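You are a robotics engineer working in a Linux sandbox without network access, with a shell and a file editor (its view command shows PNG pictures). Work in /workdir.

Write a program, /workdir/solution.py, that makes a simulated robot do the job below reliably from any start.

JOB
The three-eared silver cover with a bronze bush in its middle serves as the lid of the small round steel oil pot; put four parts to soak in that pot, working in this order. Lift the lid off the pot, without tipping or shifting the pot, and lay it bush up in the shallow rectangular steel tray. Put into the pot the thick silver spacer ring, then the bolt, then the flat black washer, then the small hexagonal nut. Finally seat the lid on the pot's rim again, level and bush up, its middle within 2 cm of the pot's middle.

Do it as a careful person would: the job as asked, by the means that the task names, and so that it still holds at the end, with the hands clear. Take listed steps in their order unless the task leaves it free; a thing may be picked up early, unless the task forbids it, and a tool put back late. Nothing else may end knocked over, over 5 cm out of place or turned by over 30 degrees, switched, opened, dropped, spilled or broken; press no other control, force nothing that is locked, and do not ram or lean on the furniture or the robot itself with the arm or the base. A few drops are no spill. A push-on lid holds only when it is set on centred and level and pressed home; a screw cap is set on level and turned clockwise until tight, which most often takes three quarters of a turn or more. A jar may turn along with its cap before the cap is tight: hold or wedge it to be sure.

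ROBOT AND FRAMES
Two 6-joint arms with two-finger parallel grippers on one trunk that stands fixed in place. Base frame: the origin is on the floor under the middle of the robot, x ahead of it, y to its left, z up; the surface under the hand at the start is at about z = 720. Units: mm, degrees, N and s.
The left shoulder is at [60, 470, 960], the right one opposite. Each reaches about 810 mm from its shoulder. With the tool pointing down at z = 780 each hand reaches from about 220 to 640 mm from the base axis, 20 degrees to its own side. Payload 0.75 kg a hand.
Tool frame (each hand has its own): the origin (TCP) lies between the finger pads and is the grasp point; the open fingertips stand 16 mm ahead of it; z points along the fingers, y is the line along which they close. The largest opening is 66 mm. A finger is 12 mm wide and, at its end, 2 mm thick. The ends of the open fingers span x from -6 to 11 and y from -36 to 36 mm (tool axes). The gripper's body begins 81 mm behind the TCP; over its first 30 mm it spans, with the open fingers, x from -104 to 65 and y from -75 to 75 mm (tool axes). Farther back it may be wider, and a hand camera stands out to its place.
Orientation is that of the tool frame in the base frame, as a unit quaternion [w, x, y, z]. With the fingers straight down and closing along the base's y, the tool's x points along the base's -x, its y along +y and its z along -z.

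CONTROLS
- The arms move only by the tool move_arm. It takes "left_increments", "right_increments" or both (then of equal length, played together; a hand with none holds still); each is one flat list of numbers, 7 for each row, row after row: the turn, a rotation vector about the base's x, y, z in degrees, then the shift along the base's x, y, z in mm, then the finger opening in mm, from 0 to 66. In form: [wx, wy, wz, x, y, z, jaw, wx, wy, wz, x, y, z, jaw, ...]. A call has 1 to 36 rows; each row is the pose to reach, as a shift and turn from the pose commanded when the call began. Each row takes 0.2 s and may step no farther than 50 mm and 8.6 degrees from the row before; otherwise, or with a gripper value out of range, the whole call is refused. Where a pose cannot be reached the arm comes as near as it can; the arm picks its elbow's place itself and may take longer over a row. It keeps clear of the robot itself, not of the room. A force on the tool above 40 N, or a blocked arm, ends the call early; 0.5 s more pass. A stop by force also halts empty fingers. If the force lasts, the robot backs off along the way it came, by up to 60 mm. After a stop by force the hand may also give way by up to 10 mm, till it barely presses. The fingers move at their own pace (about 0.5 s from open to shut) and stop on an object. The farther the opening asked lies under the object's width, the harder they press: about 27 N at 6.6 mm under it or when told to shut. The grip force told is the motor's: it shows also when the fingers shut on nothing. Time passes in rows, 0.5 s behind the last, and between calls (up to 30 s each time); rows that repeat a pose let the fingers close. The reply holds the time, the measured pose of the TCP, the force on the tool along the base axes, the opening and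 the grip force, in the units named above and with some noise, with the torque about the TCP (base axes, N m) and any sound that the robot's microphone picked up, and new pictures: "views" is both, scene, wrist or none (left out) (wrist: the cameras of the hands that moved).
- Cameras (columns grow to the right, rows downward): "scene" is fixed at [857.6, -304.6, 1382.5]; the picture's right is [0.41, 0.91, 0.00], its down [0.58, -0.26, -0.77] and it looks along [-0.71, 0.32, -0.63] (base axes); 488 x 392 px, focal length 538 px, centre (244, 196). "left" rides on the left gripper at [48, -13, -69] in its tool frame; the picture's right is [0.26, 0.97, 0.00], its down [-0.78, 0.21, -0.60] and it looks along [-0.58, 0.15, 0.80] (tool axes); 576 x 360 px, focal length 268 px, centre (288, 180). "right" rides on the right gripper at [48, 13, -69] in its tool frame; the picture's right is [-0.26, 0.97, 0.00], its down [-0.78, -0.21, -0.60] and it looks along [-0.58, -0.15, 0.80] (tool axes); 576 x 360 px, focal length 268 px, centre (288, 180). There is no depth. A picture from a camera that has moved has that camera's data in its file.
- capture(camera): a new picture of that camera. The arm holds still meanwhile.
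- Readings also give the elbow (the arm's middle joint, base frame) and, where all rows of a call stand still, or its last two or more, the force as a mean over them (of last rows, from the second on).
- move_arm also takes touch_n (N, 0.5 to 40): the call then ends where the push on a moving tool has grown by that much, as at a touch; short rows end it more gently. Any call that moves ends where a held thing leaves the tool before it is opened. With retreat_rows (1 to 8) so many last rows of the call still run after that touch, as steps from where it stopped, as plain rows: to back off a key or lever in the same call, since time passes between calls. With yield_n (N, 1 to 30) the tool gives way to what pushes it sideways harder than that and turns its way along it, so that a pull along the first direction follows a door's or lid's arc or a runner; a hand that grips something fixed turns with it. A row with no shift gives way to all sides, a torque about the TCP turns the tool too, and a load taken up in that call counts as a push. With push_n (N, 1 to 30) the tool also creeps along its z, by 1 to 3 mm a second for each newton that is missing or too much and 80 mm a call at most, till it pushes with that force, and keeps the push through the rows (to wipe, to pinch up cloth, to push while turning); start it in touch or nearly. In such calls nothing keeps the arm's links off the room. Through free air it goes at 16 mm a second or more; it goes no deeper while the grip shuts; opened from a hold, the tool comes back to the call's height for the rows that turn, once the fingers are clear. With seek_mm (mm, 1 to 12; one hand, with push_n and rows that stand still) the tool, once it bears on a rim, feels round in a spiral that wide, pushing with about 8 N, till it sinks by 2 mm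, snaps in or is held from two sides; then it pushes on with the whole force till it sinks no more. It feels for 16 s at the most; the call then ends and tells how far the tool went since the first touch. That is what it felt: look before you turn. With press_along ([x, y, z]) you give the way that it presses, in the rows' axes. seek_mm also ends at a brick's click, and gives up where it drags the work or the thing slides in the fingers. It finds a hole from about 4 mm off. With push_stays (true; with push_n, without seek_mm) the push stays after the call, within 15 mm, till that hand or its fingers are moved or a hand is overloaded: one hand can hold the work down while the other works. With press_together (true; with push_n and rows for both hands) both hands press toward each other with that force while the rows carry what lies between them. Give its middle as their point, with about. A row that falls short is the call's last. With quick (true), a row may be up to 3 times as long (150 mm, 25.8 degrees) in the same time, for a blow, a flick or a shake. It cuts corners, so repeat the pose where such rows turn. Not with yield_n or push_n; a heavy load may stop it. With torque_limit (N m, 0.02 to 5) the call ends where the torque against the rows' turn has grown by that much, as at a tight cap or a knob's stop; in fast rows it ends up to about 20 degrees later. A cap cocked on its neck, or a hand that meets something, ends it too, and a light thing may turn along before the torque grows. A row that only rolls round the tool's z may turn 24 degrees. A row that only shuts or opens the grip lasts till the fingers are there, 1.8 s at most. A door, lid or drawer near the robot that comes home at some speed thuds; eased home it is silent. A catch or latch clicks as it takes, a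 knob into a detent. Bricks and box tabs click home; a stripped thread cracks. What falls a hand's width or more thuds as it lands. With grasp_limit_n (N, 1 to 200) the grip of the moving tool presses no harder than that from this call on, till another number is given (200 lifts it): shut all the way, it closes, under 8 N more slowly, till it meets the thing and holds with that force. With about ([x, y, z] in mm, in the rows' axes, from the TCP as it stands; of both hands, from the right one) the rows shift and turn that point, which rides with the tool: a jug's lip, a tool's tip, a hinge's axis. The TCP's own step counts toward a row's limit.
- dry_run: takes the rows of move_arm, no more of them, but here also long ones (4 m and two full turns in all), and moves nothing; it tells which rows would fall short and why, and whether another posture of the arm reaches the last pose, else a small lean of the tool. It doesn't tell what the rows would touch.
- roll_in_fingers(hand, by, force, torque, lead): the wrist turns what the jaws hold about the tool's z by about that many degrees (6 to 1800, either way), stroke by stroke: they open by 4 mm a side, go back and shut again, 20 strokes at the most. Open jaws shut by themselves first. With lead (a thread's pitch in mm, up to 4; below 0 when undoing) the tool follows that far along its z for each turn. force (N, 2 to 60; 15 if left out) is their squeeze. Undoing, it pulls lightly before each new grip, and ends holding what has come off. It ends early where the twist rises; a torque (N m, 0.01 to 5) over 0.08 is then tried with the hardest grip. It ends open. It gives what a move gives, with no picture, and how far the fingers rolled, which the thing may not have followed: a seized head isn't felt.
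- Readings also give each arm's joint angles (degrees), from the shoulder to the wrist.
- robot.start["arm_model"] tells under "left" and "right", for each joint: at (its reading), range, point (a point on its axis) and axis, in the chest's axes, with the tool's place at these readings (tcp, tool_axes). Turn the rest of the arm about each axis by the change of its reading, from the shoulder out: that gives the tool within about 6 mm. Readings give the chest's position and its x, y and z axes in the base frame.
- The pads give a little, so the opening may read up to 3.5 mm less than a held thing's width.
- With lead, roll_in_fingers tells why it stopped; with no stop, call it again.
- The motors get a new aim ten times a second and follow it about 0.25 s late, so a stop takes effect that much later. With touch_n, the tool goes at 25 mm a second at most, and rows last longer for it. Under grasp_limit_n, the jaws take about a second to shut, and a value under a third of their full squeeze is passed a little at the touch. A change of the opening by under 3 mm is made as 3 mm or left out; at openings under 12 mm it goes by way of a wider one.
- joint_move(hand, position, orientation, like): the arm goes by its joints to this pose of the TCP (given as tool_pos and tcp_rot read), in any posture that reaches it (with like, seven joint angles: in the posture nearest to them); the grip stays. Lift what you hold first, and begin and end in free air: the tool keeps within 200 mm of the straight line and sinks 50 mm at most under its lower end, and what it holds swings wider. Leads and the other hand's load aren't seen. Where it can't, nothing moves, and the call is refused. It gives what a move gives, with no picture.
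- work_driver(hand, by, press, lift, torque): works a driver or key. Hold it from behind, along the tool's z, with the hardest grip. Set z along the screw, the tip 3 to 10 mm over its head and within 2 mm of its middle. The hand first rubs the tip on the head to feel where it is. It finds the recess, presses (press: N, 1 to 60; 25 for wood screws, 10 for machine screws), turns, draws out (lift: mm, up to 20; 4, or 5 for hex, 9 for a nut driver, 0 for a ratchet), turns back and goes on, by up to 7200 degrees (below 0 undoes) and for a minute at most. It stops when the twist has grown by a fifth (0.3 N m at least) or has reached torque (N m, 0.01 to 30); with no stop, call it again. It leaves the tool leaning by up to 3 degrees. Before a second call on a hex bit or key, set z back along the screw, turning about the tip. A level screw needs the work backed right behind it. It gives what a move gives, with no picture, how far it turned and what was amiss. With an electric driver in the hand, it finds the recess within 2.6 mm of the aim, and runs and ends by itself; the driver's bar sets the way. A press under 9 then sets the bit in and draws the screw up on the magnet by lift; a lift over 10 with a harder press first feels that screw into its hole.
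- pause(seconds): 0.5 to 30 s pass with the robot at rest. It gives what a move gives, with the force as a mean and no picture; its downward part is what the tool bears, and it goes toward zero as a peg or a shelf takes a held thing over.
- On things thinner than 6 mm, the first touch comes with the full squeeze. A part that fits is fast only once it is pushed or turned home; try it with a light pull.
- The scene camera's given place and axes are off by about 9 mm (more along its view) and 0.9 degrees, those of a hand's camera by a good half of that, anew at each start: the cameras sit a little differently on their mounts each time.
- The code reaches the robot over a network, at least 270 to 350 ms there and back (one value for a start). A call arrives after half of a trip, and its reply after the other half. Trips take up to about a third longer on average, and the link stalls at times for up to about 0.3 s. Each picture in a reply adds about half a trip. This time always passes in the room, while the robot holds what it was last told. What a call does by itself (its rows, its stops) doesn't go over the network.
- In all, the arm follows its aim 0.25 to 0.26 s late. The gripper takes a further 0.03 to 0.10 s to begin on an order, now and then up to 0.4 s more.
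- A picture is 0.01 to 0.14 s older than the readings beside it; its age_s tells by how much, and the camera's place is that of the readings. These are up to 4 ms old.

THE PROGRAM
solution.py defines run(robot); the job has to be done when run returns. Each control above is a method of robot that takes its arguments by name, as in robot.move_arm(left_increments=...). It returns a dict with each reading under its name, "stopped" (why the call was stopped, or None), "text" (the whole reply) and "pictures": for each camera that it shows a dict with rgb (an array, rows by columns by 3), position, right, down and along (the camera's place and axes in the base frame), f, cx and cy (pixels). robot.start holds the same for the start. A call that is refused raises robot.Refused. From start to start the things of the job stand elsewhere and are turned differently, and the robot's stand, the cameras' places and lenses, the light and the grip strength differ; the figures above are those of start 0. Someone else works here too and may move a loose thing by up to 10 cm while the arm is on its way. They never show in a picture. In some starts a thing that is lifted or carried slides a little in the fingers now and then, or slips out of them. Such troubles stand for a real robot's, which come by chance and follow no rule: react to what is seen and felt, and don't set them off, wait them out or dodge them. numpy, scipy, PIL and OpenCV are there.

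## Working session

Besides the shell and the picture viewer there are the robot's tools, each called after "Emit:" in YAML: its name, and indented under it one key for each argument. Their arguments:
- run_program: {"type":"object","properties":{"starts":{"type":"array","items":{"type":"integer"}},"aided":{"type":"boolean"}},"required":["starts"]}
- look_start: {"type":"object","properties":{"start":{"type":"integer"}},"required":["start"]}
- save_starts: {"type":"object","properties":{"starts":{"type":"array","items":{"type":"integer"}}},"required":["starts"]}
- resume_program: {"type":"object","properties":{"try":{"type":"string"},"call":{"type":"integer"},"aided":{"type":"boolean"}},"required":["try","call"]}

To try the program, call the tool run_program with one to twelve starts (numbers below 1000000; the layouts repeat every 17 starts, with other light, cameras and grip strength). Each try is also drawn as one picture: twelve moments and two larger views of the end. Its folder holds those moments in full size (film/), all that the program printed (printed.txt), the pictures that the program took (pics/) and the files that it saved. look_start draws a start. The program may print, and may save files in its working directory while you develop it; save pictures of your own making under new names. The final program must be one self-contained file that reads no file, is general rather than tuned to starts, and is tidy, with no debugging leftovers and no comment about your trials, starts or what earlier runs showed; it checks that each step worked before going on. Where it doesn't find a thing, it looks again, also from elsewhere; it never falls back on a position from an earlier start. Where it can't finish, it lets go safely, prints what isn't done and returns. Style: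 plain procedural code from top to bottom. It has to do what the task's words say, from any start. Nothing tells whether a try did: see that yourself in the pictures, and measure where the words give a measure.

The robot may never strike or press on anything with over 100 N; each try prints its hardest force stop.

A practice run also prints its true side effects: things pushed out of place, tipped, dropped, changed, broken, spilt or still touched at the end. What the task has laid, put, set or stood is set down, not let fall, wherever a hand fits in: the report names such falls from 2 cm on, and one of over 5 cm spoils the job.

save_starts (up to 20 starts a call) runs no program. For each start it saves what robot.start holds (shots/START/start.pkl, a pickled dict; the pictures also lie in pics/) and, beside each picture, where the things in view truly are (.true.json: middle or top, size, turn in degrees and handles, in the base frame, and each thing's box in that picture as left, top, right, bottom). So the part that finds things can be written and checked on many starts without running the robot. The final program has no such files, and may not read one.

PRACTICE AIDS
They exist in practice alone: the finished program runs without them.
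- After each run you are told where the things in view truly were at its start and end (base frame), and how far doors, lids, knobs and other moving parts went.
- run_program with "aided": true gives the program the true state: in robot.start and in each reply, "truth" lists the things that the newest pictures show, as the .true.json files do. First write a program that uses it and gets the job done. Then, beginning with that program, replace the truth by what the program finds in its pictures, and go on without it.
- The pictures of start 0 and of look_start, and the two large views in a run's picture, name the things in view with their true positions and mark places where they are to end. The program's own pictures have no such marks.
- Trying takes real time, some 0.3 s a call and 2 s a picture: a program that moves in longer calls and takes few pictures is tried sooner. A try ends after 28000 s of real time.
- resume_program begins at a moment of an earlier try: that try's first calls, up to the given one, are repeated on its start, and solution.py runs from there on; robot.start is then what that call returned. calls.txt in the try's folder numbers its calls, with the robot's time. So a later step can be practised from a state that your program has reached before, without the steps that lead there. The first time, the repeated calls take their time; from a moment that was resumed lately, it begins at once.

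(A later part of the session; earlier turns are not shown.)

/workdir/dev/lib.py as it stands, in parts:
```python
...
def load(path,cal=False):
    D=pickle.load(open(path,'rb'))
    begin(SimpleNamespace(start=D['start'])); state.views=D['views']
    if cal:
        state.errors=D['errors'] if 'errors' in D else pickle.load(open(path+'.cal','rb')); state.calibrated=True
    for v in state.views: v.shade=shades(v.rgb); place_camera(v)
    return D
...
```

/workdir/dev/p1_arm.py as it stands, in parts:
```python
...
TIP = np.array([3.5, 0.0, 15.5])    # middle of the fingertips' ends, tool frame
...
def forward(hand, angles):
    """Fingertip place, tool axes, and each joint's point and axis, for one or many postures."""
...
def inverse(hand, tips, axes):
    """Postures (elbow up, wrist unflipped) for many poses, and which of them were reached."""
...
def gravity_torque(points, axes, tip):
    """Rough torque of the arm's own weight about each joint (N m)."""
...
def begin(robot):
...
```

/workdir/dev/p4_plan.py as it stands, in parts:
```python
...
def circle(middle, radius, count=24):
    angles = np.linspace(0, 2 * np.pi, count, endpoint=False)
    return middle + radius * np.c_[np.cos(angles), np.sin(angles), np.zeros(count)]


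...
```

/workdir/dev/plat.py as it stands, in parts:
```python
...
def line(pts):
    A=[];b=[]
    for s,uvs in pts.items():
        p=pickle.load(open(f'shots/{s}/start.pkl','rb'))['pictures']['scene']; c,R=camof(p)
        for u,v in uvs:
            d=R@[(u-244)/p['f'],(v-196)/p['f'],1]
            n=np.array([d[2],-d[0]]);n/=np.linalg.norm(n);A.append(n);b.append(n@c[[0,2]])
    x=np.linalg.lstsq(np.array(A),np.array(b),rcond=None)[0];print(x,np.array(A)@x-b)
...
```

```bash
cd /workdir/dev && cat >> lib.py <<'EOF'
def plots(grid,w=300,h=240,out='/workdir/m.png'):
    # grid: rows of (title, [(xs,ys,bgr),...])
    rows=[]
    for row in grid:
        ims=[]
        for title,sets in row:
            im=np.full((h,w,3),255,np.uint8)
            X=np.concatenate([np.ravel(s[0]) for s in sets]);Y=np.concatenate([np.ravel(s[1]) for s in sets])
            x0,x1,y0,y1=X.min(),X.max()+1e-9,Y.min(),Y.max()+1e-9
            P=lambda x,y:(int(10+(x-x0)/(x1-x0)*(w-20)),int(h-10-(y-y0)/(y1-y0)*(h-34)))
            cv2.line(im,P(x0,0),P(x1,0),(200,200,200));cv2.line(im,P(0,y0),P(0,y1),(200,200,200))
            for xs,ys,c in sets:
                for x,y in zip(xs,ys): cv2.circle(im,P(x,y),2,c,-1)
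            cv2.putText(im,'%s x%.1f..%.1f y%.2f..%.2f'%(title,x0,x1,y0,y1),(3,14),0,.42,(0,0,0),1)
            cv2.rectangle(im,(0,0),(w-1,h-1),(0,0,0));ims.append(im)
        rows.append(np.hstack(ims))
    cv2.imwrite(out,np.vstack(rows))
def joint_lag(hand,q,read,cmd):
    tip,rot,_,_=forward(hand,q)
    rt=read[0]+read[1]@TIP; ct=cmd[0]+cmd[1]@TIP
    a,ok=inverse(hand,[tip,tip+ct-rt],[rot,cmd[1]@read[1].T@rot])
    return a[1]-a[0], np.linalg.norm(tip-rt)
EOF
cat > t20.py <<'EOF'
from lib import *
G=[]
for r,s in enumerate((0,3,9)):
    D=pickle.load(open('/workdir/runs/008_start%d/fric.pkl'%s,'rb'))
    begin(SimpleNamespace(start=D['start']))
    R={'left':[], 'right':[]}
    for e in D['L']:
        h=e['hand']
        lag,err=joint_lag(h,e['q'],e['read'],e['cmd'])
        if not e['ok']: print(s,h,e['tag'],'stop',e['before'],e['q'],e['F'],len(e['way'])); continue
        if e['tag'] in('far','pause'): 
            if s==0: print(s,h,e['tag'],lag,'fk err %.1f'%err)
            continue
        R[h].append(np.r_[e['q']-e['before'],lag])
    G.append([('j%d'%j,[(np.array(R[h])[:,j].clip(-4,4),np.array(R[h])[:,6+j],c) for h,c in(('right',(0,0,255)),('left',(255,0,0)))]) for j in range(6)])
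plots(G)
EOF
python3 t20.py
```

```text
0 right far [ 0.17 -0.54  0.04  0.04 -0.15  0.26] fk err 0.7
0 right pause [-0.21 -0.33 -0.18  0.21  0.03 -0.2 ] fk err 0.5
0 right far [ 0.39  0.49 -0.77 -0.69  0.12  0.6 ] fk err 0.6
0 right pause [ 0.34 -1.51 -0.36 -1.03  0.23  0.64] fk err 0.7
0 right far [ 0.01 -0.05  0.49 -0.05 -0.55  0.11] fk err 0.3
0 right pause [-0.09  0.16  0.27 -0.19 -0.85  0.08] fk err 0.5
0 right far stop [ 11.5 -13.6 133.2   0.2  60.7  31.3] [54.3 31.6 73.8 -1.4 56.3  5.8] [-12.7, -17.6, -2.4] 25
0 right s2 stop [54.3 31.6 73.8 -1.4 56.3  5.8] [54.3 31.7 73.6 -1.3 56.4  5.6] [-8.9, -13.1, -2.1] 10
0 right s2 stop [54.3 31.7 73.6 -1.3 56.4  5.6] [54.3 31.7 73.5 -1.3 56.4  5.6] [-8.9, -13.1, -0.7] 9
0 right s2 stop [54.3 31.7 73.5 -1.3 56.4  5.6] [54.3 31.8 73.5 -1.3 56.4  5.6] [-8.8, -11.3, -0.7] 8
0 right s2 stop [54.3 31.8 73.5 -1.3 56.4  5.6] [54.3 31.8 73.5 -1.3 56.5  5.6] [-7.3, -10.3, 0.1] 8
0 right s0 stop [54.3 31.8 73.5 -1.3 56.5  5.6] [54.3 31.8 73.4 -1.2 56.5  5.6] [-6.7, -11.3, -0.9] 7
0 right s0 stop [54.3 31.8 73.4 -1.2 56.5  5.6] [54.3 31.8 73.4 -1.2 56.5  5.6] [-6.7, -9.6, 0.1] 6
0 right s0 stop [54.3 31.8 73.4 -1.2 56.5  5.6] [54.3 31.8 73.4 -1.2 56.5  5.6] [-6.1, -8.5, -0.7] 6
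0 right s0 stop [54.3 31.8 73.4 -1.2 56.5  5.6] [54.3 31.8 73.4 -1.2 56.5  5.6] [-5.9, -8.3, 0.4] 6
0 right s1 stop [54.3 31.8 73.4 -1.2 56.5  5.6] [54.3 31.9 73.3 -1.2 56.5  5.6] [-4.4, -7.7, 0.2] 6
0 right s1 stop [54.3 31.9 73.3 -1.2 56.5  5.6] [54.3 31.9 73.3 -1.2 56.5  5.6] [-4.3, -6.7, 0.4] 7
0 right s1 stop [54.3 31.9 73.3 -1.2 56.5  5.6] [54.3 31.9 73.3 -1.2 56.5  5.6] [-5.7, -6.3, 0.8] 6
0 right s1 stop [54.3 31.9 73.3 -1.2 56.5  5.6] [54.4 31.9 73.3 -1.2 56.5  5.6] [-5.4, -6.3, 0.2] 6
0 right s3 stop [54.4 31.9 73.3 -1.2 56.5  5.6] [54.4 31.9 73.3 -1.2 56.5  5.6] [-3.9, -5.5, 0.9] 5
0 right s3 stop [54.4 31.9 73.3 -1.2 56.5  5.6] [54.4 31.9 73.3 -1.2 56.5  5.6] [-4.1, -5.5, 1.1] 5
0 right s3 stop [54.4 31.9 73.3 -1.2 56.5  5.6] [54.4 31.9 73.3 -1.2 56.5  5.6] [-3.2, -5.0, 0.5] 4
0 right s3 stop [54.4 31.9 73.3 -1.2 56.5  5.6] [54.4 32.  73.3 -1.2 56.5  5.6] [-2.3, -4.7, 0.5] 4
0 right s4 stop [54.4 32.  73.3 -1.2 56.5  5.6] [54.4 32.  73.3 -1.2 56.5  5.6] [-3.4, -5.4, 0.6] 4
0 right s4 stop [54.4 32.  73.3 -1.2 56.5  5.6] [54.4 32.  73.2 -1.2 56.5  5.6] [-2.8, -5.3, 1.5] 4
0 right s4 stop [54.4 32.  73.2 -1.2 56.5  5.6] [54.4 32.  73.2 -1.2 56.5  5.6] [-2.8, -4.2, 1.5] 4
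0 right s4 stop [54.4 32.  73.2 -1.2 56.5  5.6] [54.4 32.  73.2 -1.2 56.5  5.6] [-2.7, -4.4, 0.6] 4
0 right s5 stop [54.4 32.  73.2 -1.2 56.5  5.6] [54.4 32.  73.2 -1.2 56.6  5.6] [-2.6, -3.9, 0.6] 4
0 right s5 stop [54.4 32.  73.2 -1.2 56.6  5.6] [54.4 32.  73.2 -1.2 56.6  5.6] [-3.3, -3.7, 1.5] 4
0 right s5 stop [54.4 32.  73.2 -1.2 56.6  5.6] [54.4 32.  73.2 -1.2 56.6  5.6] [-3.1, -3.2, 1.2] 4
0 right s5 stop [54.4 32.  73.2 -1.2 56.6  5.6] [54.4 32.  73.2 -1.2 56.6  5.6] [-3.5, -3.7, 0.4] 4
0 right pause stop [54.4 32.  73.2 -1.2 56.6  5.6] [54.4 32.1 73.2 -1.2 56.6  5.6] [-1.7, -3.7, -0.4] 4
0 right far stop [54.4 32.1 73.2 -1.2 56.6  5.6] [54.4 32.1 73.2 -1.2 56.6  5.6] [-2.7, -3.1, 0.2] 21
0 left far [ 0.08 -0.16  0.52 -0.23 -1.1   0.3 ] fk err 0.3
0 left pause [ 0.14  1.66 -0.18 -0.23 -0.68  0.25] fk err 0.2
0 left far [ 0.51  0.64 -0.06 -1.05 -0.98  0.7 ] fk err 0.8
0 left s1 stop [45.7 31.9 70.7  2.1 67.8 -5.1] [46.4 33.4 68.3  1.9 68.7 -4.2] [-15.0, 16.9, -2.9] 6
0 left s1 stop [46.4 33.4 68.3  1.9 68.7 -4.2] [46.4 33.4 68.3  1.9 68.7 -4.1] [-14.3, 16.3, -3.1] 6
0 left s4 stop [46.3 32.3 71.1  0.8 66.4 -4.5] [46.3 34.1 67.9  0.7 70.  -4.4] [-15.3, 17.2, -2.9] 4
0 left pause [ 0.23 -1.4   0.91 -0.61 -0.54  0.26] fk err 0.9
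0 left far [-0.82 -0.72  0.94  0.44 -0.49 -1.07] fk err 0.5
0 left pause [-0.64  0.78  0.33  0.13 -0.54 -0.99] fk err 0.6
0 left far stop [ 12.1 -14.2 133.2  -0.1  60.4  32.4] [50.7 30.7 76.3 -2.9 57.4 16.4] [13.5, -15.4, -0.2] 25
0 left s2 stop [50.7 30.7 76.3 -2.9 57.4 16.4] [50.9 33.3 70.7 -2.  57.8 11.1] [10.4, -11.6, 2.2] 12
0 left s2 stop [50.9 33.3 70.7 -2.  57.8 11.1] [51.1 36.  62.8 -2.1 64.9  7. ] [14.3, -17.2, 3.1] 9
0 left s2 stop [51.1 36.  62.8 -2.1 64.9  7. ] [53.  36.  62.6 -1.  63.3  3.6] [-8.5, 15.6, -6.1] 9
0 left s2 stop [53.  36.  62.6 -1.  63.3  3.6] [53.  36.  62.6 -1.  63.3  3.5] [-3.5, 9.6, -3.6] 8
0 left s0 stop [53.  36.  62.6 -1.  63.3  3.5] [53.  36.  62.6 -1.  63.2  3.4] [-3.5, 9.3, -3.8] 7
0 left s0 stop [53.  36.  62.6 -1.  63.2  3.4] [53.  36.1 62.6 -1.  63.2  3.3] [-4.6, 11.9, -3.4] 6
0 left s0 stop [53.  36.1 62.6 -1.  63.2  3.3] [53.  36.1 62.6 -1.  63.2  3.3] [-4.8, 10.1, -3.6] 6
0 left s0 stop [53.  36.1 62.6 -1.  63.2  3.3] [53.  36.1 62.5 -1.  63.2  3.2] [-3.5, 10.0, -3.9] 6
0 left s1 stop [53.  36.1 62.5 -1.  63.2  3.2] [53.  36.1 62.5 -1.  63.2  3.2] [-4.3, 9.5, -3.0] 6
0 left s1 stop [53.  36.1 62.5 -1.  63.2  3.2] [53.  36.1 62.5 -1.  63.1  3.2] [-3.8, 9.9, -3.1] 6
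0 left s1 stop [53.  36.1 62.5 -1.  63.1  3.2] [53.  36.1 62.5 -1.  63.1  3.1] [-3.4, 8.8, -3.5] 6
0 left s1 stop [53.  36.1 62.5 -1.  63.1  3.1] [53.  36.1 62.5 -1.  63.1  3.1] [-3.2, 9.3, -3.6] 7
0 left s3 stop [53.  36.1 62.5 -1.  63.1  3.1] [53.  36.1 62.5 -1.  63.1  3.1] [-2.5, 8.4, -2.7] 4
0 left s3 stop [53.  36.1 62.5 -1.  63.1  3.1] [53.  36.1 62.5 -1.  63.1  3.1] [-3.0, 7.9, -2.5] 4
0 left s3 stop [53.  36.1 62.5 -1.  63.1  3.1] [53.  36.1 62.5 -1.  63.1  3.1] [-2.5, 8.9, -3.4] 5
0 left s3 stop [53.  36.1 62.5 -1.  63.1  3.1] [53.  36.2 62.5 -1.  63.1  3.1] [-4.4, 9.4, -3.7] 5
0 left s4 stop [53.  36.2 62.5 -1.  63.1  3.1] [53.  36.2 62.4 -1.  63.1  3.1] [-4.2, 9.3, -4.7] 4
0 left s4 stop [53.  36.2 62.4 -1.  63.1  3.1] [53.  36.2 62.4 -1.  63.1  3.1] [-4.5, 9.8, -3.7] 4
0 left s4 stop [53.  36.2 62.4 -1.  63.1  3.1] [53.  36.2 62.4 -1.  63.   3.1] [-2.8, 8.8, -3.0] 4
0 left s4 stop [53.  36.2 62.4 -1.  63.   3.1] [53.  36.2 62.4 -1.  63.   3.1] [-3.0, 8.9, -4.0] 4
0 left s5 stop [53.  36.2 62.4 -1.  63.   3.1] [53.  36.2 62.4 -1.  63.   3.1] [-2.7, 8.7, -3.1] 4
0 left s5 stop [53.  36.2 62.4 -1.  63.   3.1] [53.  36.2 62.4 -1.  63.   3.1] [-3.4, 8.8, -3.9] 4
0 left s5 stop [53.  36.2 62.4 -1.  63.   3.1] [53.  36.2 62.4 -1.  63.   3.1] [-2.3, 8.5, -2.7] 4
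0 left s5 stop [53.  36.2 62.4 -1.  63.   3.1] [53.  36.2 62.4 -1.  63.   3.1] [-2.6, 8.6, -3.2] 4
0 left pause stop [53.  36.2 62.4 -1.  63.   3.1] [53.  36.2 62.4 -1.  63.   3.1] [-3.2, 7.1, -3.5] 4
0 left far stop [53.  36.2 62.4 -1.  63.   3.1] [53.  36.2 62.4 -1.  63.   3.1] [-1.8, 6.3, -3.7] 21
3 right far stop [ 11.6 -13.3 133.4  -0.1  60.3  31.8] [53.6 32.4 72.9 -1.9 56.9  3.8] [-14.8, -29.0, -2.7] 25
3 right s2 stop [53.6 32.4 72.9 -1.9 56.9  3.8] [53.6 32.5 72.8 -1.9 56.9  3.8] [-9.7, -23.1, -2.0] 10
3 right s2 stop [53.6 32.5 72.8 -1.9 56.9  3.8] [53.6 32.5 72.8 -1.8 56.9  3.8] [-10.0, -23.3, -1.1] 9
3 right s2 stop [53.6 32.5 72.8 -1.8 56.9  3.8] [53.6 32.5 72.8 -1.8 56.9  3.8] [-9.1, -20.6, -1.4] 8
3 right s2 stop [53.6 32.5 72.8 -1.8 56.9  3.8] [53.6 32.6 72.7 -1.8 56.9  3.8] [-8.2, -20.0, -0.8] 8
3 right s0 stop [53.6 32.6 72.7 -1.8 56.9  3.8] [53.6 32.6 72.7 -1.8 56.9  3.8] [-8.1, -19.4, -1.1] 7
3 right s0 stop [53.6 32.6 72.7 -1.8 56.9  3.8] [53.6 32.6 72.7 -1.8 57.   3.8] [-7.3, -20.1, -0.1] 6
3 right s0 stop [53.6 32.6 72.7 -1.8 57.   3.8] [53.6 32.6 72.7 -1.8 57.   3.8] [-6.6, -19.0, 0.1] 6
3 right s0 stop [53.6 32.6 72.7 -1.8 57.   3.8] [53.6 32.6 72.6 -1.8 57.   3.8] [-6.4, -17.8, 0.3] 6
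3 right s1 stop [53.6 32.6 72.6 -1.8 57.   3.8] [53.6 32.6 72.6 -1.8 57.   3.8] [-7.3, -17.2, 0.2] 6
3 right s1 stop [53.6 32.6 72.6 -1.8 57.   3.8] [53.6 32.7 72.6 -1.8 57.   3.8] [-6.4, -15.5, 0.9] 7
3 right s1 stop [53.6 32.7 72.6 -1.8 57.   3.8] [53.6 32.7 72.6 -1.8 57.   3.8] [-5.8, -15.0, 0.5] 6
3 right s1 stop [53.6 32.7 72.6 -1.8 57.   3.8] [53.6 32.7 72.6 -1.8 57.   3.8] [-4.8, -16.2, 0.4] 6
3 right s3 stop [53.6 32.7 72.6 -1.8 57.   3.8] [53.6 32.7 72.6 -1.8 57.   3.8] [-5.0, -15.8, 0.6] 5
3 right s3 stop [53.6 32.7 72.6 -1.8 57.   3.8] [53.6 32.7 72.5 -1.8 57.   3.8] [-5.3, -15.0, 0.3] 5
3 right s3 stop [53.6 32.7 72.5 -1.8 57.   3.8] [53.6 32.7 72.5 -1.8 57.   3.8] [-4.1, -14.5, 0.6] 4
3 right s3 stop [53.6 32.7 72.5 -1.8 57.   3.8] [53.6 32.7 72.5 -1.8 57.   3.8] [-4.1, -14.0, 1.3] 4
3 right s4 stop [53.6 32.7 72.5 -1.8 57.   3.8] [53.6 32.8 72.5 -1.8 57.   3.8] [-3.6, -13.5, 1.1] 4
3 right s4 stop [53.6 32.8 72.5 -1.8 57.   3.8] [53.6 32.8 72.5 -1.8 57.   3.7] [-3.8, -14.0, 1.1] 4
3 right s4 stop [53.6 32.8 72.5 -1.8 57.   3.7] [53.6 32.8 72.5 -1.8 57.   3.7] [-3.7, -13.4, 0.6] 4
3 right s4 stop [53.6 32.8 72.5 -1.8 57.   3.7] [53.6 32.8 72.5 -1.8 57.   3.7] [-2.9, -12.9, 2.2] 4
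3 right s5 stop [53.6 32.8 72.5 -1.8 57.   3.7] [53.6 32.8 72.5 -1.7 57.   3.7] [-3.2, -13.4, 1.0] 4
3 right s5 stop [53.6 32.8 72.5 -1.7 57.   3.7] [53.6 32.8 72.5 -1.7 57.   3.7] [-3.6, -13.6, 1.4] 4
3 right s5 stop [53.6 32.8 72.5 -1.7 57.   3.7] [53.6 32.8 72.5 -1.7 57.   3.7] [-3.0, -12.6, 1.3] 4
3 right s5 stop [53.6 32.8 72.5 -1.7 57.   3.7] [53.6 32.8 72.4 -1.7 57.   3.7] [-2.6, -12.6, 2.5] 4
3 right pause stop [53.6 32.8 72.5 -1.7 57.   3.7] [53.6 32.8 72.4 -1.7 57.   3.7] [-2.0, -12.2, 1.1] 4
3 right far stop [53.6 32.8 72.4 -1.7 57.   3.7] [53.6 32.8 72.4 -1.7 57.   3.7] [-2.3, -12.7, 0.9] 21
3 left s1 stop [45.7 32.  70.9  2.1 67.4 -5.1] [46.2 32.9 69.2  2.  68.1 -4.6] [-14.4, 16.2, -2.7] 6
3 left s1 stop [46.2 32.9 69.2  2.  68.1 -4.6] [46.2 33.  69.2  2.  68.1 -4.6] [-13.7, 14.3, -2.2] 6
3 left s4 stop [46.3 32.4 70.9  0.7 66.6 -3.7] [46.4 33.2 69.6  0.4 68.1 -3.6] [-14.7, 15.5, -2.6] 4
3 left s5 stop [46.4 33.2 69.8  0.9 67.3 -4.1] [46.8 33.2 69.8 -2.6 67.2 -1.7] [5.8, -0.3, 3.5] 4
3 left far stop [ 13.3 -15.9 134.2  -0.7  60.7  33. ] [49.9 25.  85.5 -4.5 54.9 23.5] [12.2, -12.2, -0.7] 25
3 left s2 stop [49.9 25.  85.5 -4.5 54.9 23.5] [48.6 30.9 76.1 -2.2 56.8 19.2] [13.0, -13.5, 0.0] 13
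3 left s2 stop [48.6 30.9 76.1 -2.2 56.8 19.2] [47.8 34.1 66.2 -1.2 63.6 14.7] [16.3, -17.3, 1.7] 10
3 left s2 stop [47.8 34.1 66.2 -1.2 63.6 14.7] [47.5 35.1 64.1 -0.9 63.5 11.3] [1.2, -0.7, -1.2] 10
3 left s2 stop [47.5 35.1 64.1 -0.9 63.5 11.3] [47.2 35.8 65.2 -0.1 57.5  9.3] [15.8, 23.8, 10.2] 10
3 left s0 stop [47.2 35.8 65.2 -0.1 57.5  9.3] [47.2 35.9 65.2 -0.1 57.4  9. ] [15.7, 22.8, 9.8] 8
3 left s0 stop [47.2 35.9 65.2 -0.1 57.4  9. ] [47.1 35.9 65.2  0.  57.4  8.9] [16.1, 22.0, 9.2] 7
3 left s0 stop [47.1 35.9 65.2  0.  57.4  8.9] [47.1 35.9 65.2  0.1 57.3  8.8] [15.7, 22.0, 9.1] 7
3 left s0 stop [47.1 35.9 65.2  0.1 57.3  8.8] [47.1 36.  65.2  0.1 57.3  8.8] [15.8, 22.2, 9.3] 8
3 left s1 stop [47.1 36.  65.2  0.1 57.3  8.8] [47.1 36.  65.2  0.1 57.3  8.8] [16.2, 22.1, 7.8] 7
3 left s1 stop [47.1 36.  65.2  0.1 57.3  8.8] [47.1 36.  65.2  0.1 57.3  8.8] [16.1, 22.6, 8.3] 7
3 left s1 stop [47.1 36.  65.2  0.1 57.3  8.8] [47.1 36.  65.2  0.1 57.3  8.8] [15.6, 22.9, 8.3] 7
3 left s1 stop [47.1 36.  65.2  0.1 57.3  8.8] [47.1 36.  65.2  0.1 57.3  8.8] [15.0, 22.5, 7.7] 8
3 left s3 stop [47.1 36.  65.2  0.1 57.3  8.8] [47.1 36.  65.3  0.1 57.3  8.8] [15.6, 21.9, 8.5] 5
3 left s3 stop [47.1 36.  65.3  0.1 57.3  8.8] [47.1 36.1 65.3  0.1 57.3  8.7] [15.0, 22.3, 8.1] 5
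3 left s3 stop [47.1 36.1 65.3  0.1 57.3  8.7] [47.1 36.1 65.3  0.1 57.3  8.7] [15.4, 22.7, 7.9] 6
3 left s3 stop [47.1 36.1 65.3  0.1 57.3  8.7] [47.1 36.1 65.3  0.1 57.3  8.7] [15.4, 23.9, 7.6] 6
3 left s4 stop [47.1 36.1 65.3  0.1 57.3  8.7] [47.1 36.1 65.3  0.1 57.3  8.7] [15.7, 22.1, 7.6] 5
3 left s4 stop [47.1 36.1 65.3  0.1 57.3  8.7] [47.1 36.1 65.3  0.2 57.3  8.7] [15.2, 23.4, 7.3] 5
3 left s4 stop [47.1 36.1 65.3  0.2 57.3  8.7] [47.1 36.1 65.3  0.2 57.2  8.7] [14.3, 24.1, 7.2] 6
3 left s4 stop [47.1 36.1 65.3  0.2 57.2  8.7] [47.1 36.1 65.3  0.2 57.2  8.7] [15.2, 22.9, 7.4] 6
3 left s5 stop [47.1 36.1 65.3  0.2 57.2  8.7] [47.1 36.1 65.3  0.2 57.2  8.7] [14.6, 23.4, 7.3] 5
3 left s5 stop [47.1 36.1 65.3  0.2 57.2  8.7] [47.1 36.2 65.3  0.2 57.2  8.7] [16.2, 23.5, 7.5] 5
3 left s5 stop [47.1 36.2 65.3  0.2 57.2  8.7] [47.1 36.2 65.3  0.2 57.2  8.7] [14.8, 23.3, 6.9] 6
3 left s5 stop [47.1 36.2 65.3  0.2 57.2  8.7] [47.1 36.2 65.3  0.2 57.2  8.7] [15.6, 23.7, 5.7] 6
3 left pause stop [47.1 36.2 65.3  0.2 57.2  8.7] [47.1 36.2 65.3  0.2 57.2  8.7] [15.3, 23.1, 7.1] 6
3 left far stop [47.1 36.2 65.3  0.2 57.2  8.7] [47.1 36.2 65.3  0.2 57.2  8.7] [16.6, 22.7, 7.3] 22
9 right far stop [ 11.6 -13.7 133.6  -0.4  60.5  31.8] [52.5 24.4 86.1 -4.6 54.2 12.8] [-12.6, -26.6, -4.3] 25
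9 right s2 stop [52.5 24.4 86.1 -4.6 54.2 12.8] [52.5 24.5 85.9 -4.6 54.2 12.7] [-13.0, -26.0, -4.1] 11
9 right s2 stop [52.5 24.5 85.9 -4.6 54.2 12.7] [52.5 24.5 85.9 -4.6 54.3 12.7] [-12.0, -25.6, -3.6] 10
9 right s2 stop [52.5 24.5 85.9 -4.6 54.3 12.7] [52.5 24.6 85.8 -4.6 54.3 12.7] [-10.1, -24.1, -4.2] 9
9 right s2 stop [52.5 24.6 85.8 -4.6 54.3 12.7] [52.6 24.6 85.8 -4.6 54.3 12.7] [-9.8, -23.2, -3.5] 9
9 right s0 stop [52.6 24.6 85.8 -4.6 54.3 12.7] [52.6 24.6 85.7 -4.6 54.3 12.7] [-9.3, -20.9, -3.0] 8
9 right s0 stop [52.6 24.6 85.7 -4.6 54.3 12.7] [52.6 24.6 85.7 -4.6 54.3 12.7] [-10.2, -21.0, -2.2] 8
9 right s0 stop [52.6 24.6 85.7 -4.6 54.3 12.7] [52.6 24.6 85.7 -4.6 54.3 12.7] [-8.1, -20.2, -3.3] 7
9 right s0 stop [52.6 24.6 85.7 -4.6 54.3 12.7] [52.6 24.7 85.6 -4.6 54.3 12.7] [-7.1, -19.4, -2.9] 7
9 right s1 stop [52.6 24.7 85.6 -4.6 54.3 12.7] [52.6 24.7 85.6 -4.5 54.3 12.7] [-7.4, -17.7, -1.6] 7
9 right s1 stop [52.6 24.7 85.6 -4.5 54.3 12.7] [52.6 24.7 85.6 -4.5 54.3 12.7] [-6.7, -16.3, -1.5] 8
9 right s1 stop [52.6 24.7 85.6 -4.5 54.3 12.7] [52.6 24.7 85.6 -4.5 54.3 12.7] [-6.5, -16.1, -0.8] 7
9 right s1 stop [52.6 24.7 85.6 -4.5 54.3 12.7] [52.6 24.7 85.6 -4.5 54.3 12.7] [-5.6, -16.8, -0.4] 7
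9 right s3 stop [52.6 24.7 85.6 -4.5 54.3 12.7] [52.7 24.7 85.5 -4.5 54.3 12.7] [-5.6, -16.4, -1.0] 6
9 right s3 stop [52.7 24.7 85.5 -4.5 54.3 12.7] [52.7 24.7 85.5 -4.5 54.3 12.7] [-5.5, -15.6, -0.5] 6
9 right s3 stop [52.7 24.7 85.5 -4.5 54.3 12.7] [52.7 24.8 85.5 -4.5 54.3 12.7] [-5.8, -15.0, 0.0] 5
9 right s3 stop [52.7 24.8 85.5 -4.5 54.3 12.7] [52.7 24.8 85.5 -4.5 54.3 12.7] [-4.7, -14.6, -1.9] 5
9 right s4 stop [52.7 24.8 85.5 -4.5 54.3 12.7] [52.7 24.8 85.5 -4.5 54.3 12.7] [-4.9, -13.9, -0.7] 5
9 right s4 stop [52.7 24.8 85.5 -4.5 54.3 12.7] [52.7 24.8 85.5 -4.5 54.3 12.7] [-5.9, -14.8, -0.7] 5
9 right s4 stop [52.7 24.8 85.5 -4.5 54.3 12.7] [52.7 24.8 85.5 -4.5 54.3 12.7] [-4.0, -14.0, -0.1] 5
9 right s4 stop [52.7 24.8 85.5 -4.5 54.3 12.7] [52.7 24.8 85.5 -4.5 54.3 12.7] [-5.0, -13.6, -0.2] 5
9 right s5 stop [52.7 24.8 85.5 -4.5 54.3 12.7] [52.7 24.8 85.5 -4.5 54.3 12.7] [-4.4, -13.1, -0.1] 5
9 right s5 stop [52.7 24.8 85.5 -4.5 54.3 12.7] [52.8 24.8 85.4 -4.5 54.3 12.7] [-4.7, -13.1, 0.2] 5
9 right s5 stop [52.8 24.8 85.4 -4.5 54.3 12.7] [52.8 24.8 85.4 -4.5 54.3 12.7] [-4.4, -13.2, -0.5] 5
9 right s5 stop [52.8 24.8 85.4 -4.5 54.3 12.7] [52.8 24.9 85.4 -4.5 54.3 12.7] [-4.4, -12.7, -0.3] 5
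9 right pause stop [52.8 24.8 85.4 -4.5 54.3 12.7] [52.8 24.9 85.4 -4.5 54.3 12.7] [-3.6, -12.1, -0.6] 5
9 right far stop [52.8 24.9 85.4 -4.5 54.3 12.7] [52.8 24.9 85.4 -4.5 54.3 12.7] [-3.8, -11.9, 0.4] 22
9 left far stop [ 10.6 -15.6 133.3   0.9  61.3  30.2] [51.3 32.6 72.8  0.  57.8  8.7] [14.8, -18.3, 0.4] 25
9 left s2 stop [51.3 32.6 72.8  0.  57.8  8.7] [51.6 35.4 67.  -0.6 59.1  4.9] [12.3, -14.0, 3.0] 11
9 left s2 stop [51.6 35.4 67.  -0.6 59.1  4.9] [52.  36.6 60.5 -1.5 66.2  2.1] [12.6, -15.7, 3.9] 9
9 left s0 stop [54.9 38.1 63.3  0.3 58.7  0.7] [56.4 36.  68.2 -0.6 56.6  3.1] [18.2, -21.5, -0.8] 6
9 left s0 stop [56.4 36.  68.2 -0.6 56.6  3.1] [56.4 36.  68.3 -0.6 56.6  3.2] [17.5, -19.5, -2.1] 6
9 left s1 stop [55.3 35.6 64.4 -0.1 59.3 -1.2] [55.5 37.5 61.1 -0.6 60.9 -1. ] [-16.6, 33.8, -7.8] 6
9 left s1 stop [55.5 37.5 61.1 -0.6 60.9 -1. ] [55.5 37.5 61.1 -0.6 60.9 -1. ] [-14.9, 31.6, -7.9] 6
9 left s3 stop [56.1 37.6 62.3 -0.3 58.9  1.5] [55.  37.6 62.3  3.3 58.7 -5.8] [-8.0, 13.4, 1.5] 4
9 left s4 stop [55.5 38.5 62.8  0.1 59.4 -0.6] [55.3 42.9 52.4 -0.2 70.5 -0.5] [-7.4, 11.5, -3.0] 4
```

View /workdir/m.png

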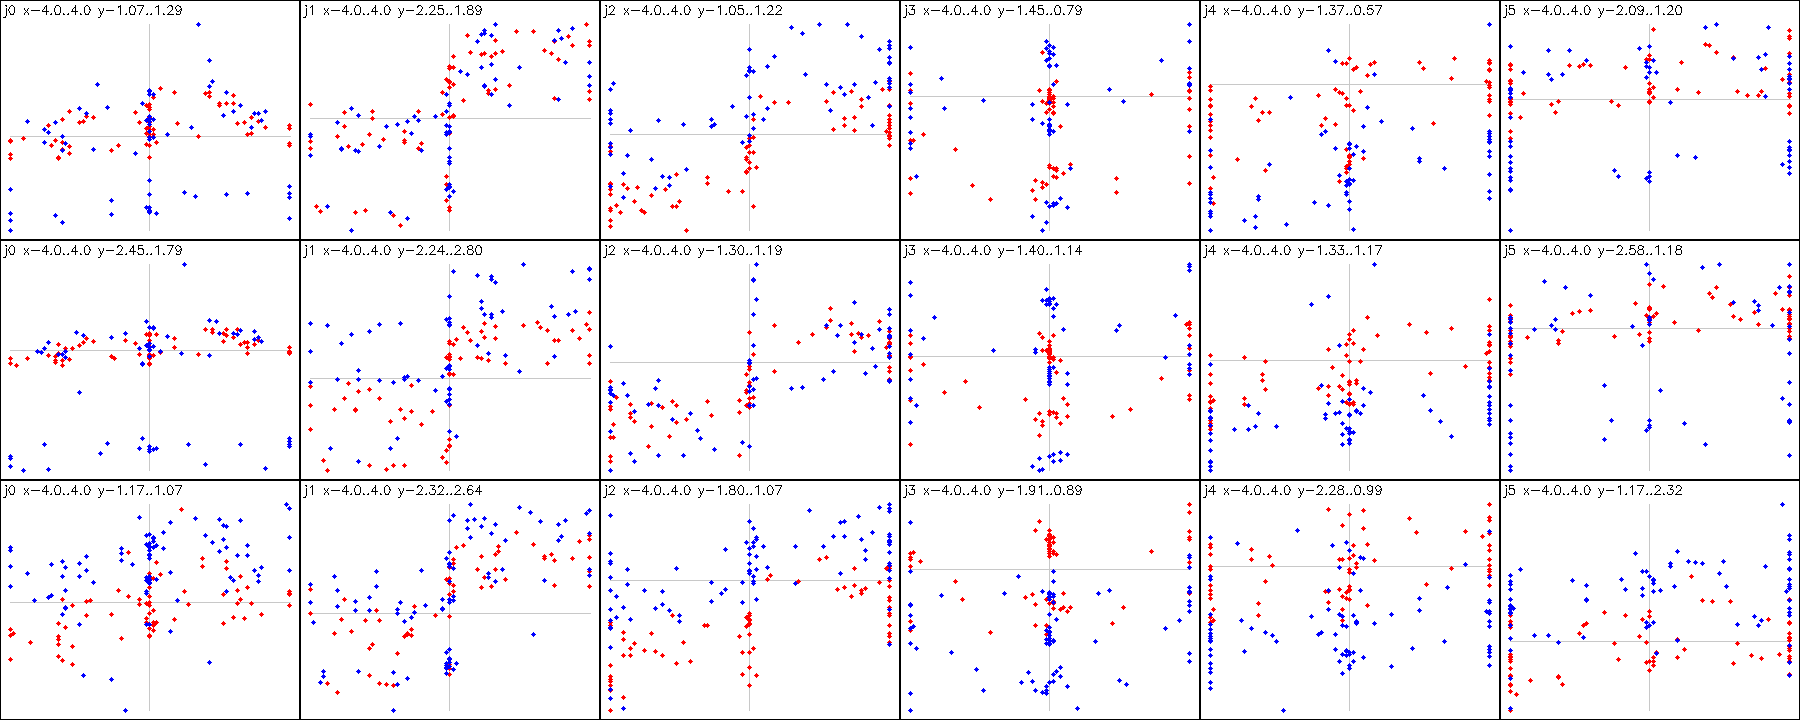

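```bash
cd /workdir/dev && cat > t21.py <<'EOF'
from lib import *
from scipy.optimize import least_squares
def prep(h,L):
    E=[]
    for e in L:
        if e['hand']!=h: continue
        if not e['ok']: break
        tip,rot,points,axes=forward(h,e['q'])
        lag,_=joint_lag(h,e['q'],e['read'],e['cmd'])
        J=np.vstack([np.cross(axes,e['read'][0]-points).T*np.pi/180,axes.T])
        Ji=np.linalg.inv(J)
        M=np.hstack([Ji[:,:3],Ji[:,3:]@rot])
        E.append(dict(e,lag=lag,M=M,tau=gravity_torque(points,axes,tip),mv=e['q']-e['before']))
    return E
for s in (0,3,9):
    D=pickle.load(open('/workdir/runs/008_start%d/fric.pkl'%s,'rb'))
    begin(SimpleNamespace(start=D['start']))
    for h in ('right','left'):
        E=[e for e in prep(h,D['L']) if e['tag'] not in('pause','far')]
        A=[];b=[];idx=[]
        for e in E:
            for j in range(6):
                if abs(e['mv'][j])>0.7:
                    r=np.zeros(24); r[:6]=-e['M'][j]; r[6+j]=np.sign(e['mv'][j]); r[12+j]=e['tau'][j] if j in(1,2,4) else 0; r[18+j]=np.sign(e['mv'][j])*abs(e['tau'][j]) if j in (1,2) else 0
                    A.append(r);b.append(e['lag'][j]);idx.append(j)
        A=np.array(A);b=np.array(b);idx=np.array(idx)
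        x=np.linalg.lstsq(np.vstack([A,np.eye(24)*1e-3]),np.r_[b,np.zeros(24)],rcond=None)[0]
        r=A@x-b
        print(s,h,len(E),'off',x[:6],'b',x[6:12],'g',x[12:18][[1,2,4]],'bl',x[19:21],'rms',np.array([r[idx==j].std() for j in range(6)]))
    print(np.array([e['tau'] for e in prep('right',D['L']) if e['tag']=='far']))
EOF
python3 t21.py
```

```text
0 right 72 off [ 1.17  0.78  7.53 -0.78 -0.9   0.04] b [0.14 0.54 0.48 0.13 0.24 0.17] g [-0.16 -0.13  0.15] bl [ 0.08 -0.  ] rms [0.11 0.12 0.13 0.19 0.14 0.2 ]
0 left 34 off [ 1.53 -1.35 11.68  1.14 -0.82  0.01] b [0.17 0.41 0.63 0.25 0.22 0.13] g [-0.16 -0.18  0.07] bl [ 0.1  -0.05] rms [0.16 0.11 0.13 0.24 0.13 0.31]
[[ 0.    4.85  3.48 -0.01 -0.03  0.  ]
 [ 0.    8.36  4.12 -0.03  0.21 -0.  ]
 [ 0.    3.25  3.47 -0.01 -0.01  0.  ]]
3 right 72 off [ 1.03  0.42  5.77 -0.49 -0.78 -0.01] b [0.14 0.54 0.61 0.11 0.28 0.22] g [-0.17 -0.1  -0.34] bl [ 0.09 -0.03] rms [0.11 0.11 0.16 0.19 0.16 0.19]
3 left 34 off [-0.34  0.73  9.97  0.98 -0.7  -0.05] b [0.23 0.37 0.23 0.26 0.17 0.25] g [-0.19 -0.02 -1.02] bl [0.1  0.05] rms [0.26 0.11 0.27 0.16 0.17 0.29]
[[ 0.    4.88  3.47 -0.01 -0.03  0.  ]
 [ 0.    8.37  4.11 -0.03  0.21 -0.  ]
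 [ 0.    3.27  3.46 -0.   -0.01  0.  ]]
9 right 72 off [-0.15  0.1   6.61 -0.45 -1.02  0.  ] b [0.23 0.55 0.23 0.21 0.27 0.21] g [-0.18 -0.11 -0.54] bl [0.08 0.06] rms [0.15 0.15 0.17 0.13 0.16 0.21]
9 left 72 off [-0.01  0.42 12.48  1.22 -0.75  0.01] b [0.19 0.52 0.54 0.16 0.18 0.22] g [-0.19 -0.07  0.09] bl [ 0.09 -0.03] rms [0.15 0.16 0.24 0.18 0.19 0.25]
[[ 0.    4.73  3.56 -0.    0.   -0.  ]
 [ 0.    8.33  4.11 -0.02  0.21 -0.  ]
 [ 0.    3.25  3.45 -0.   -0.02  0.  ]]
```

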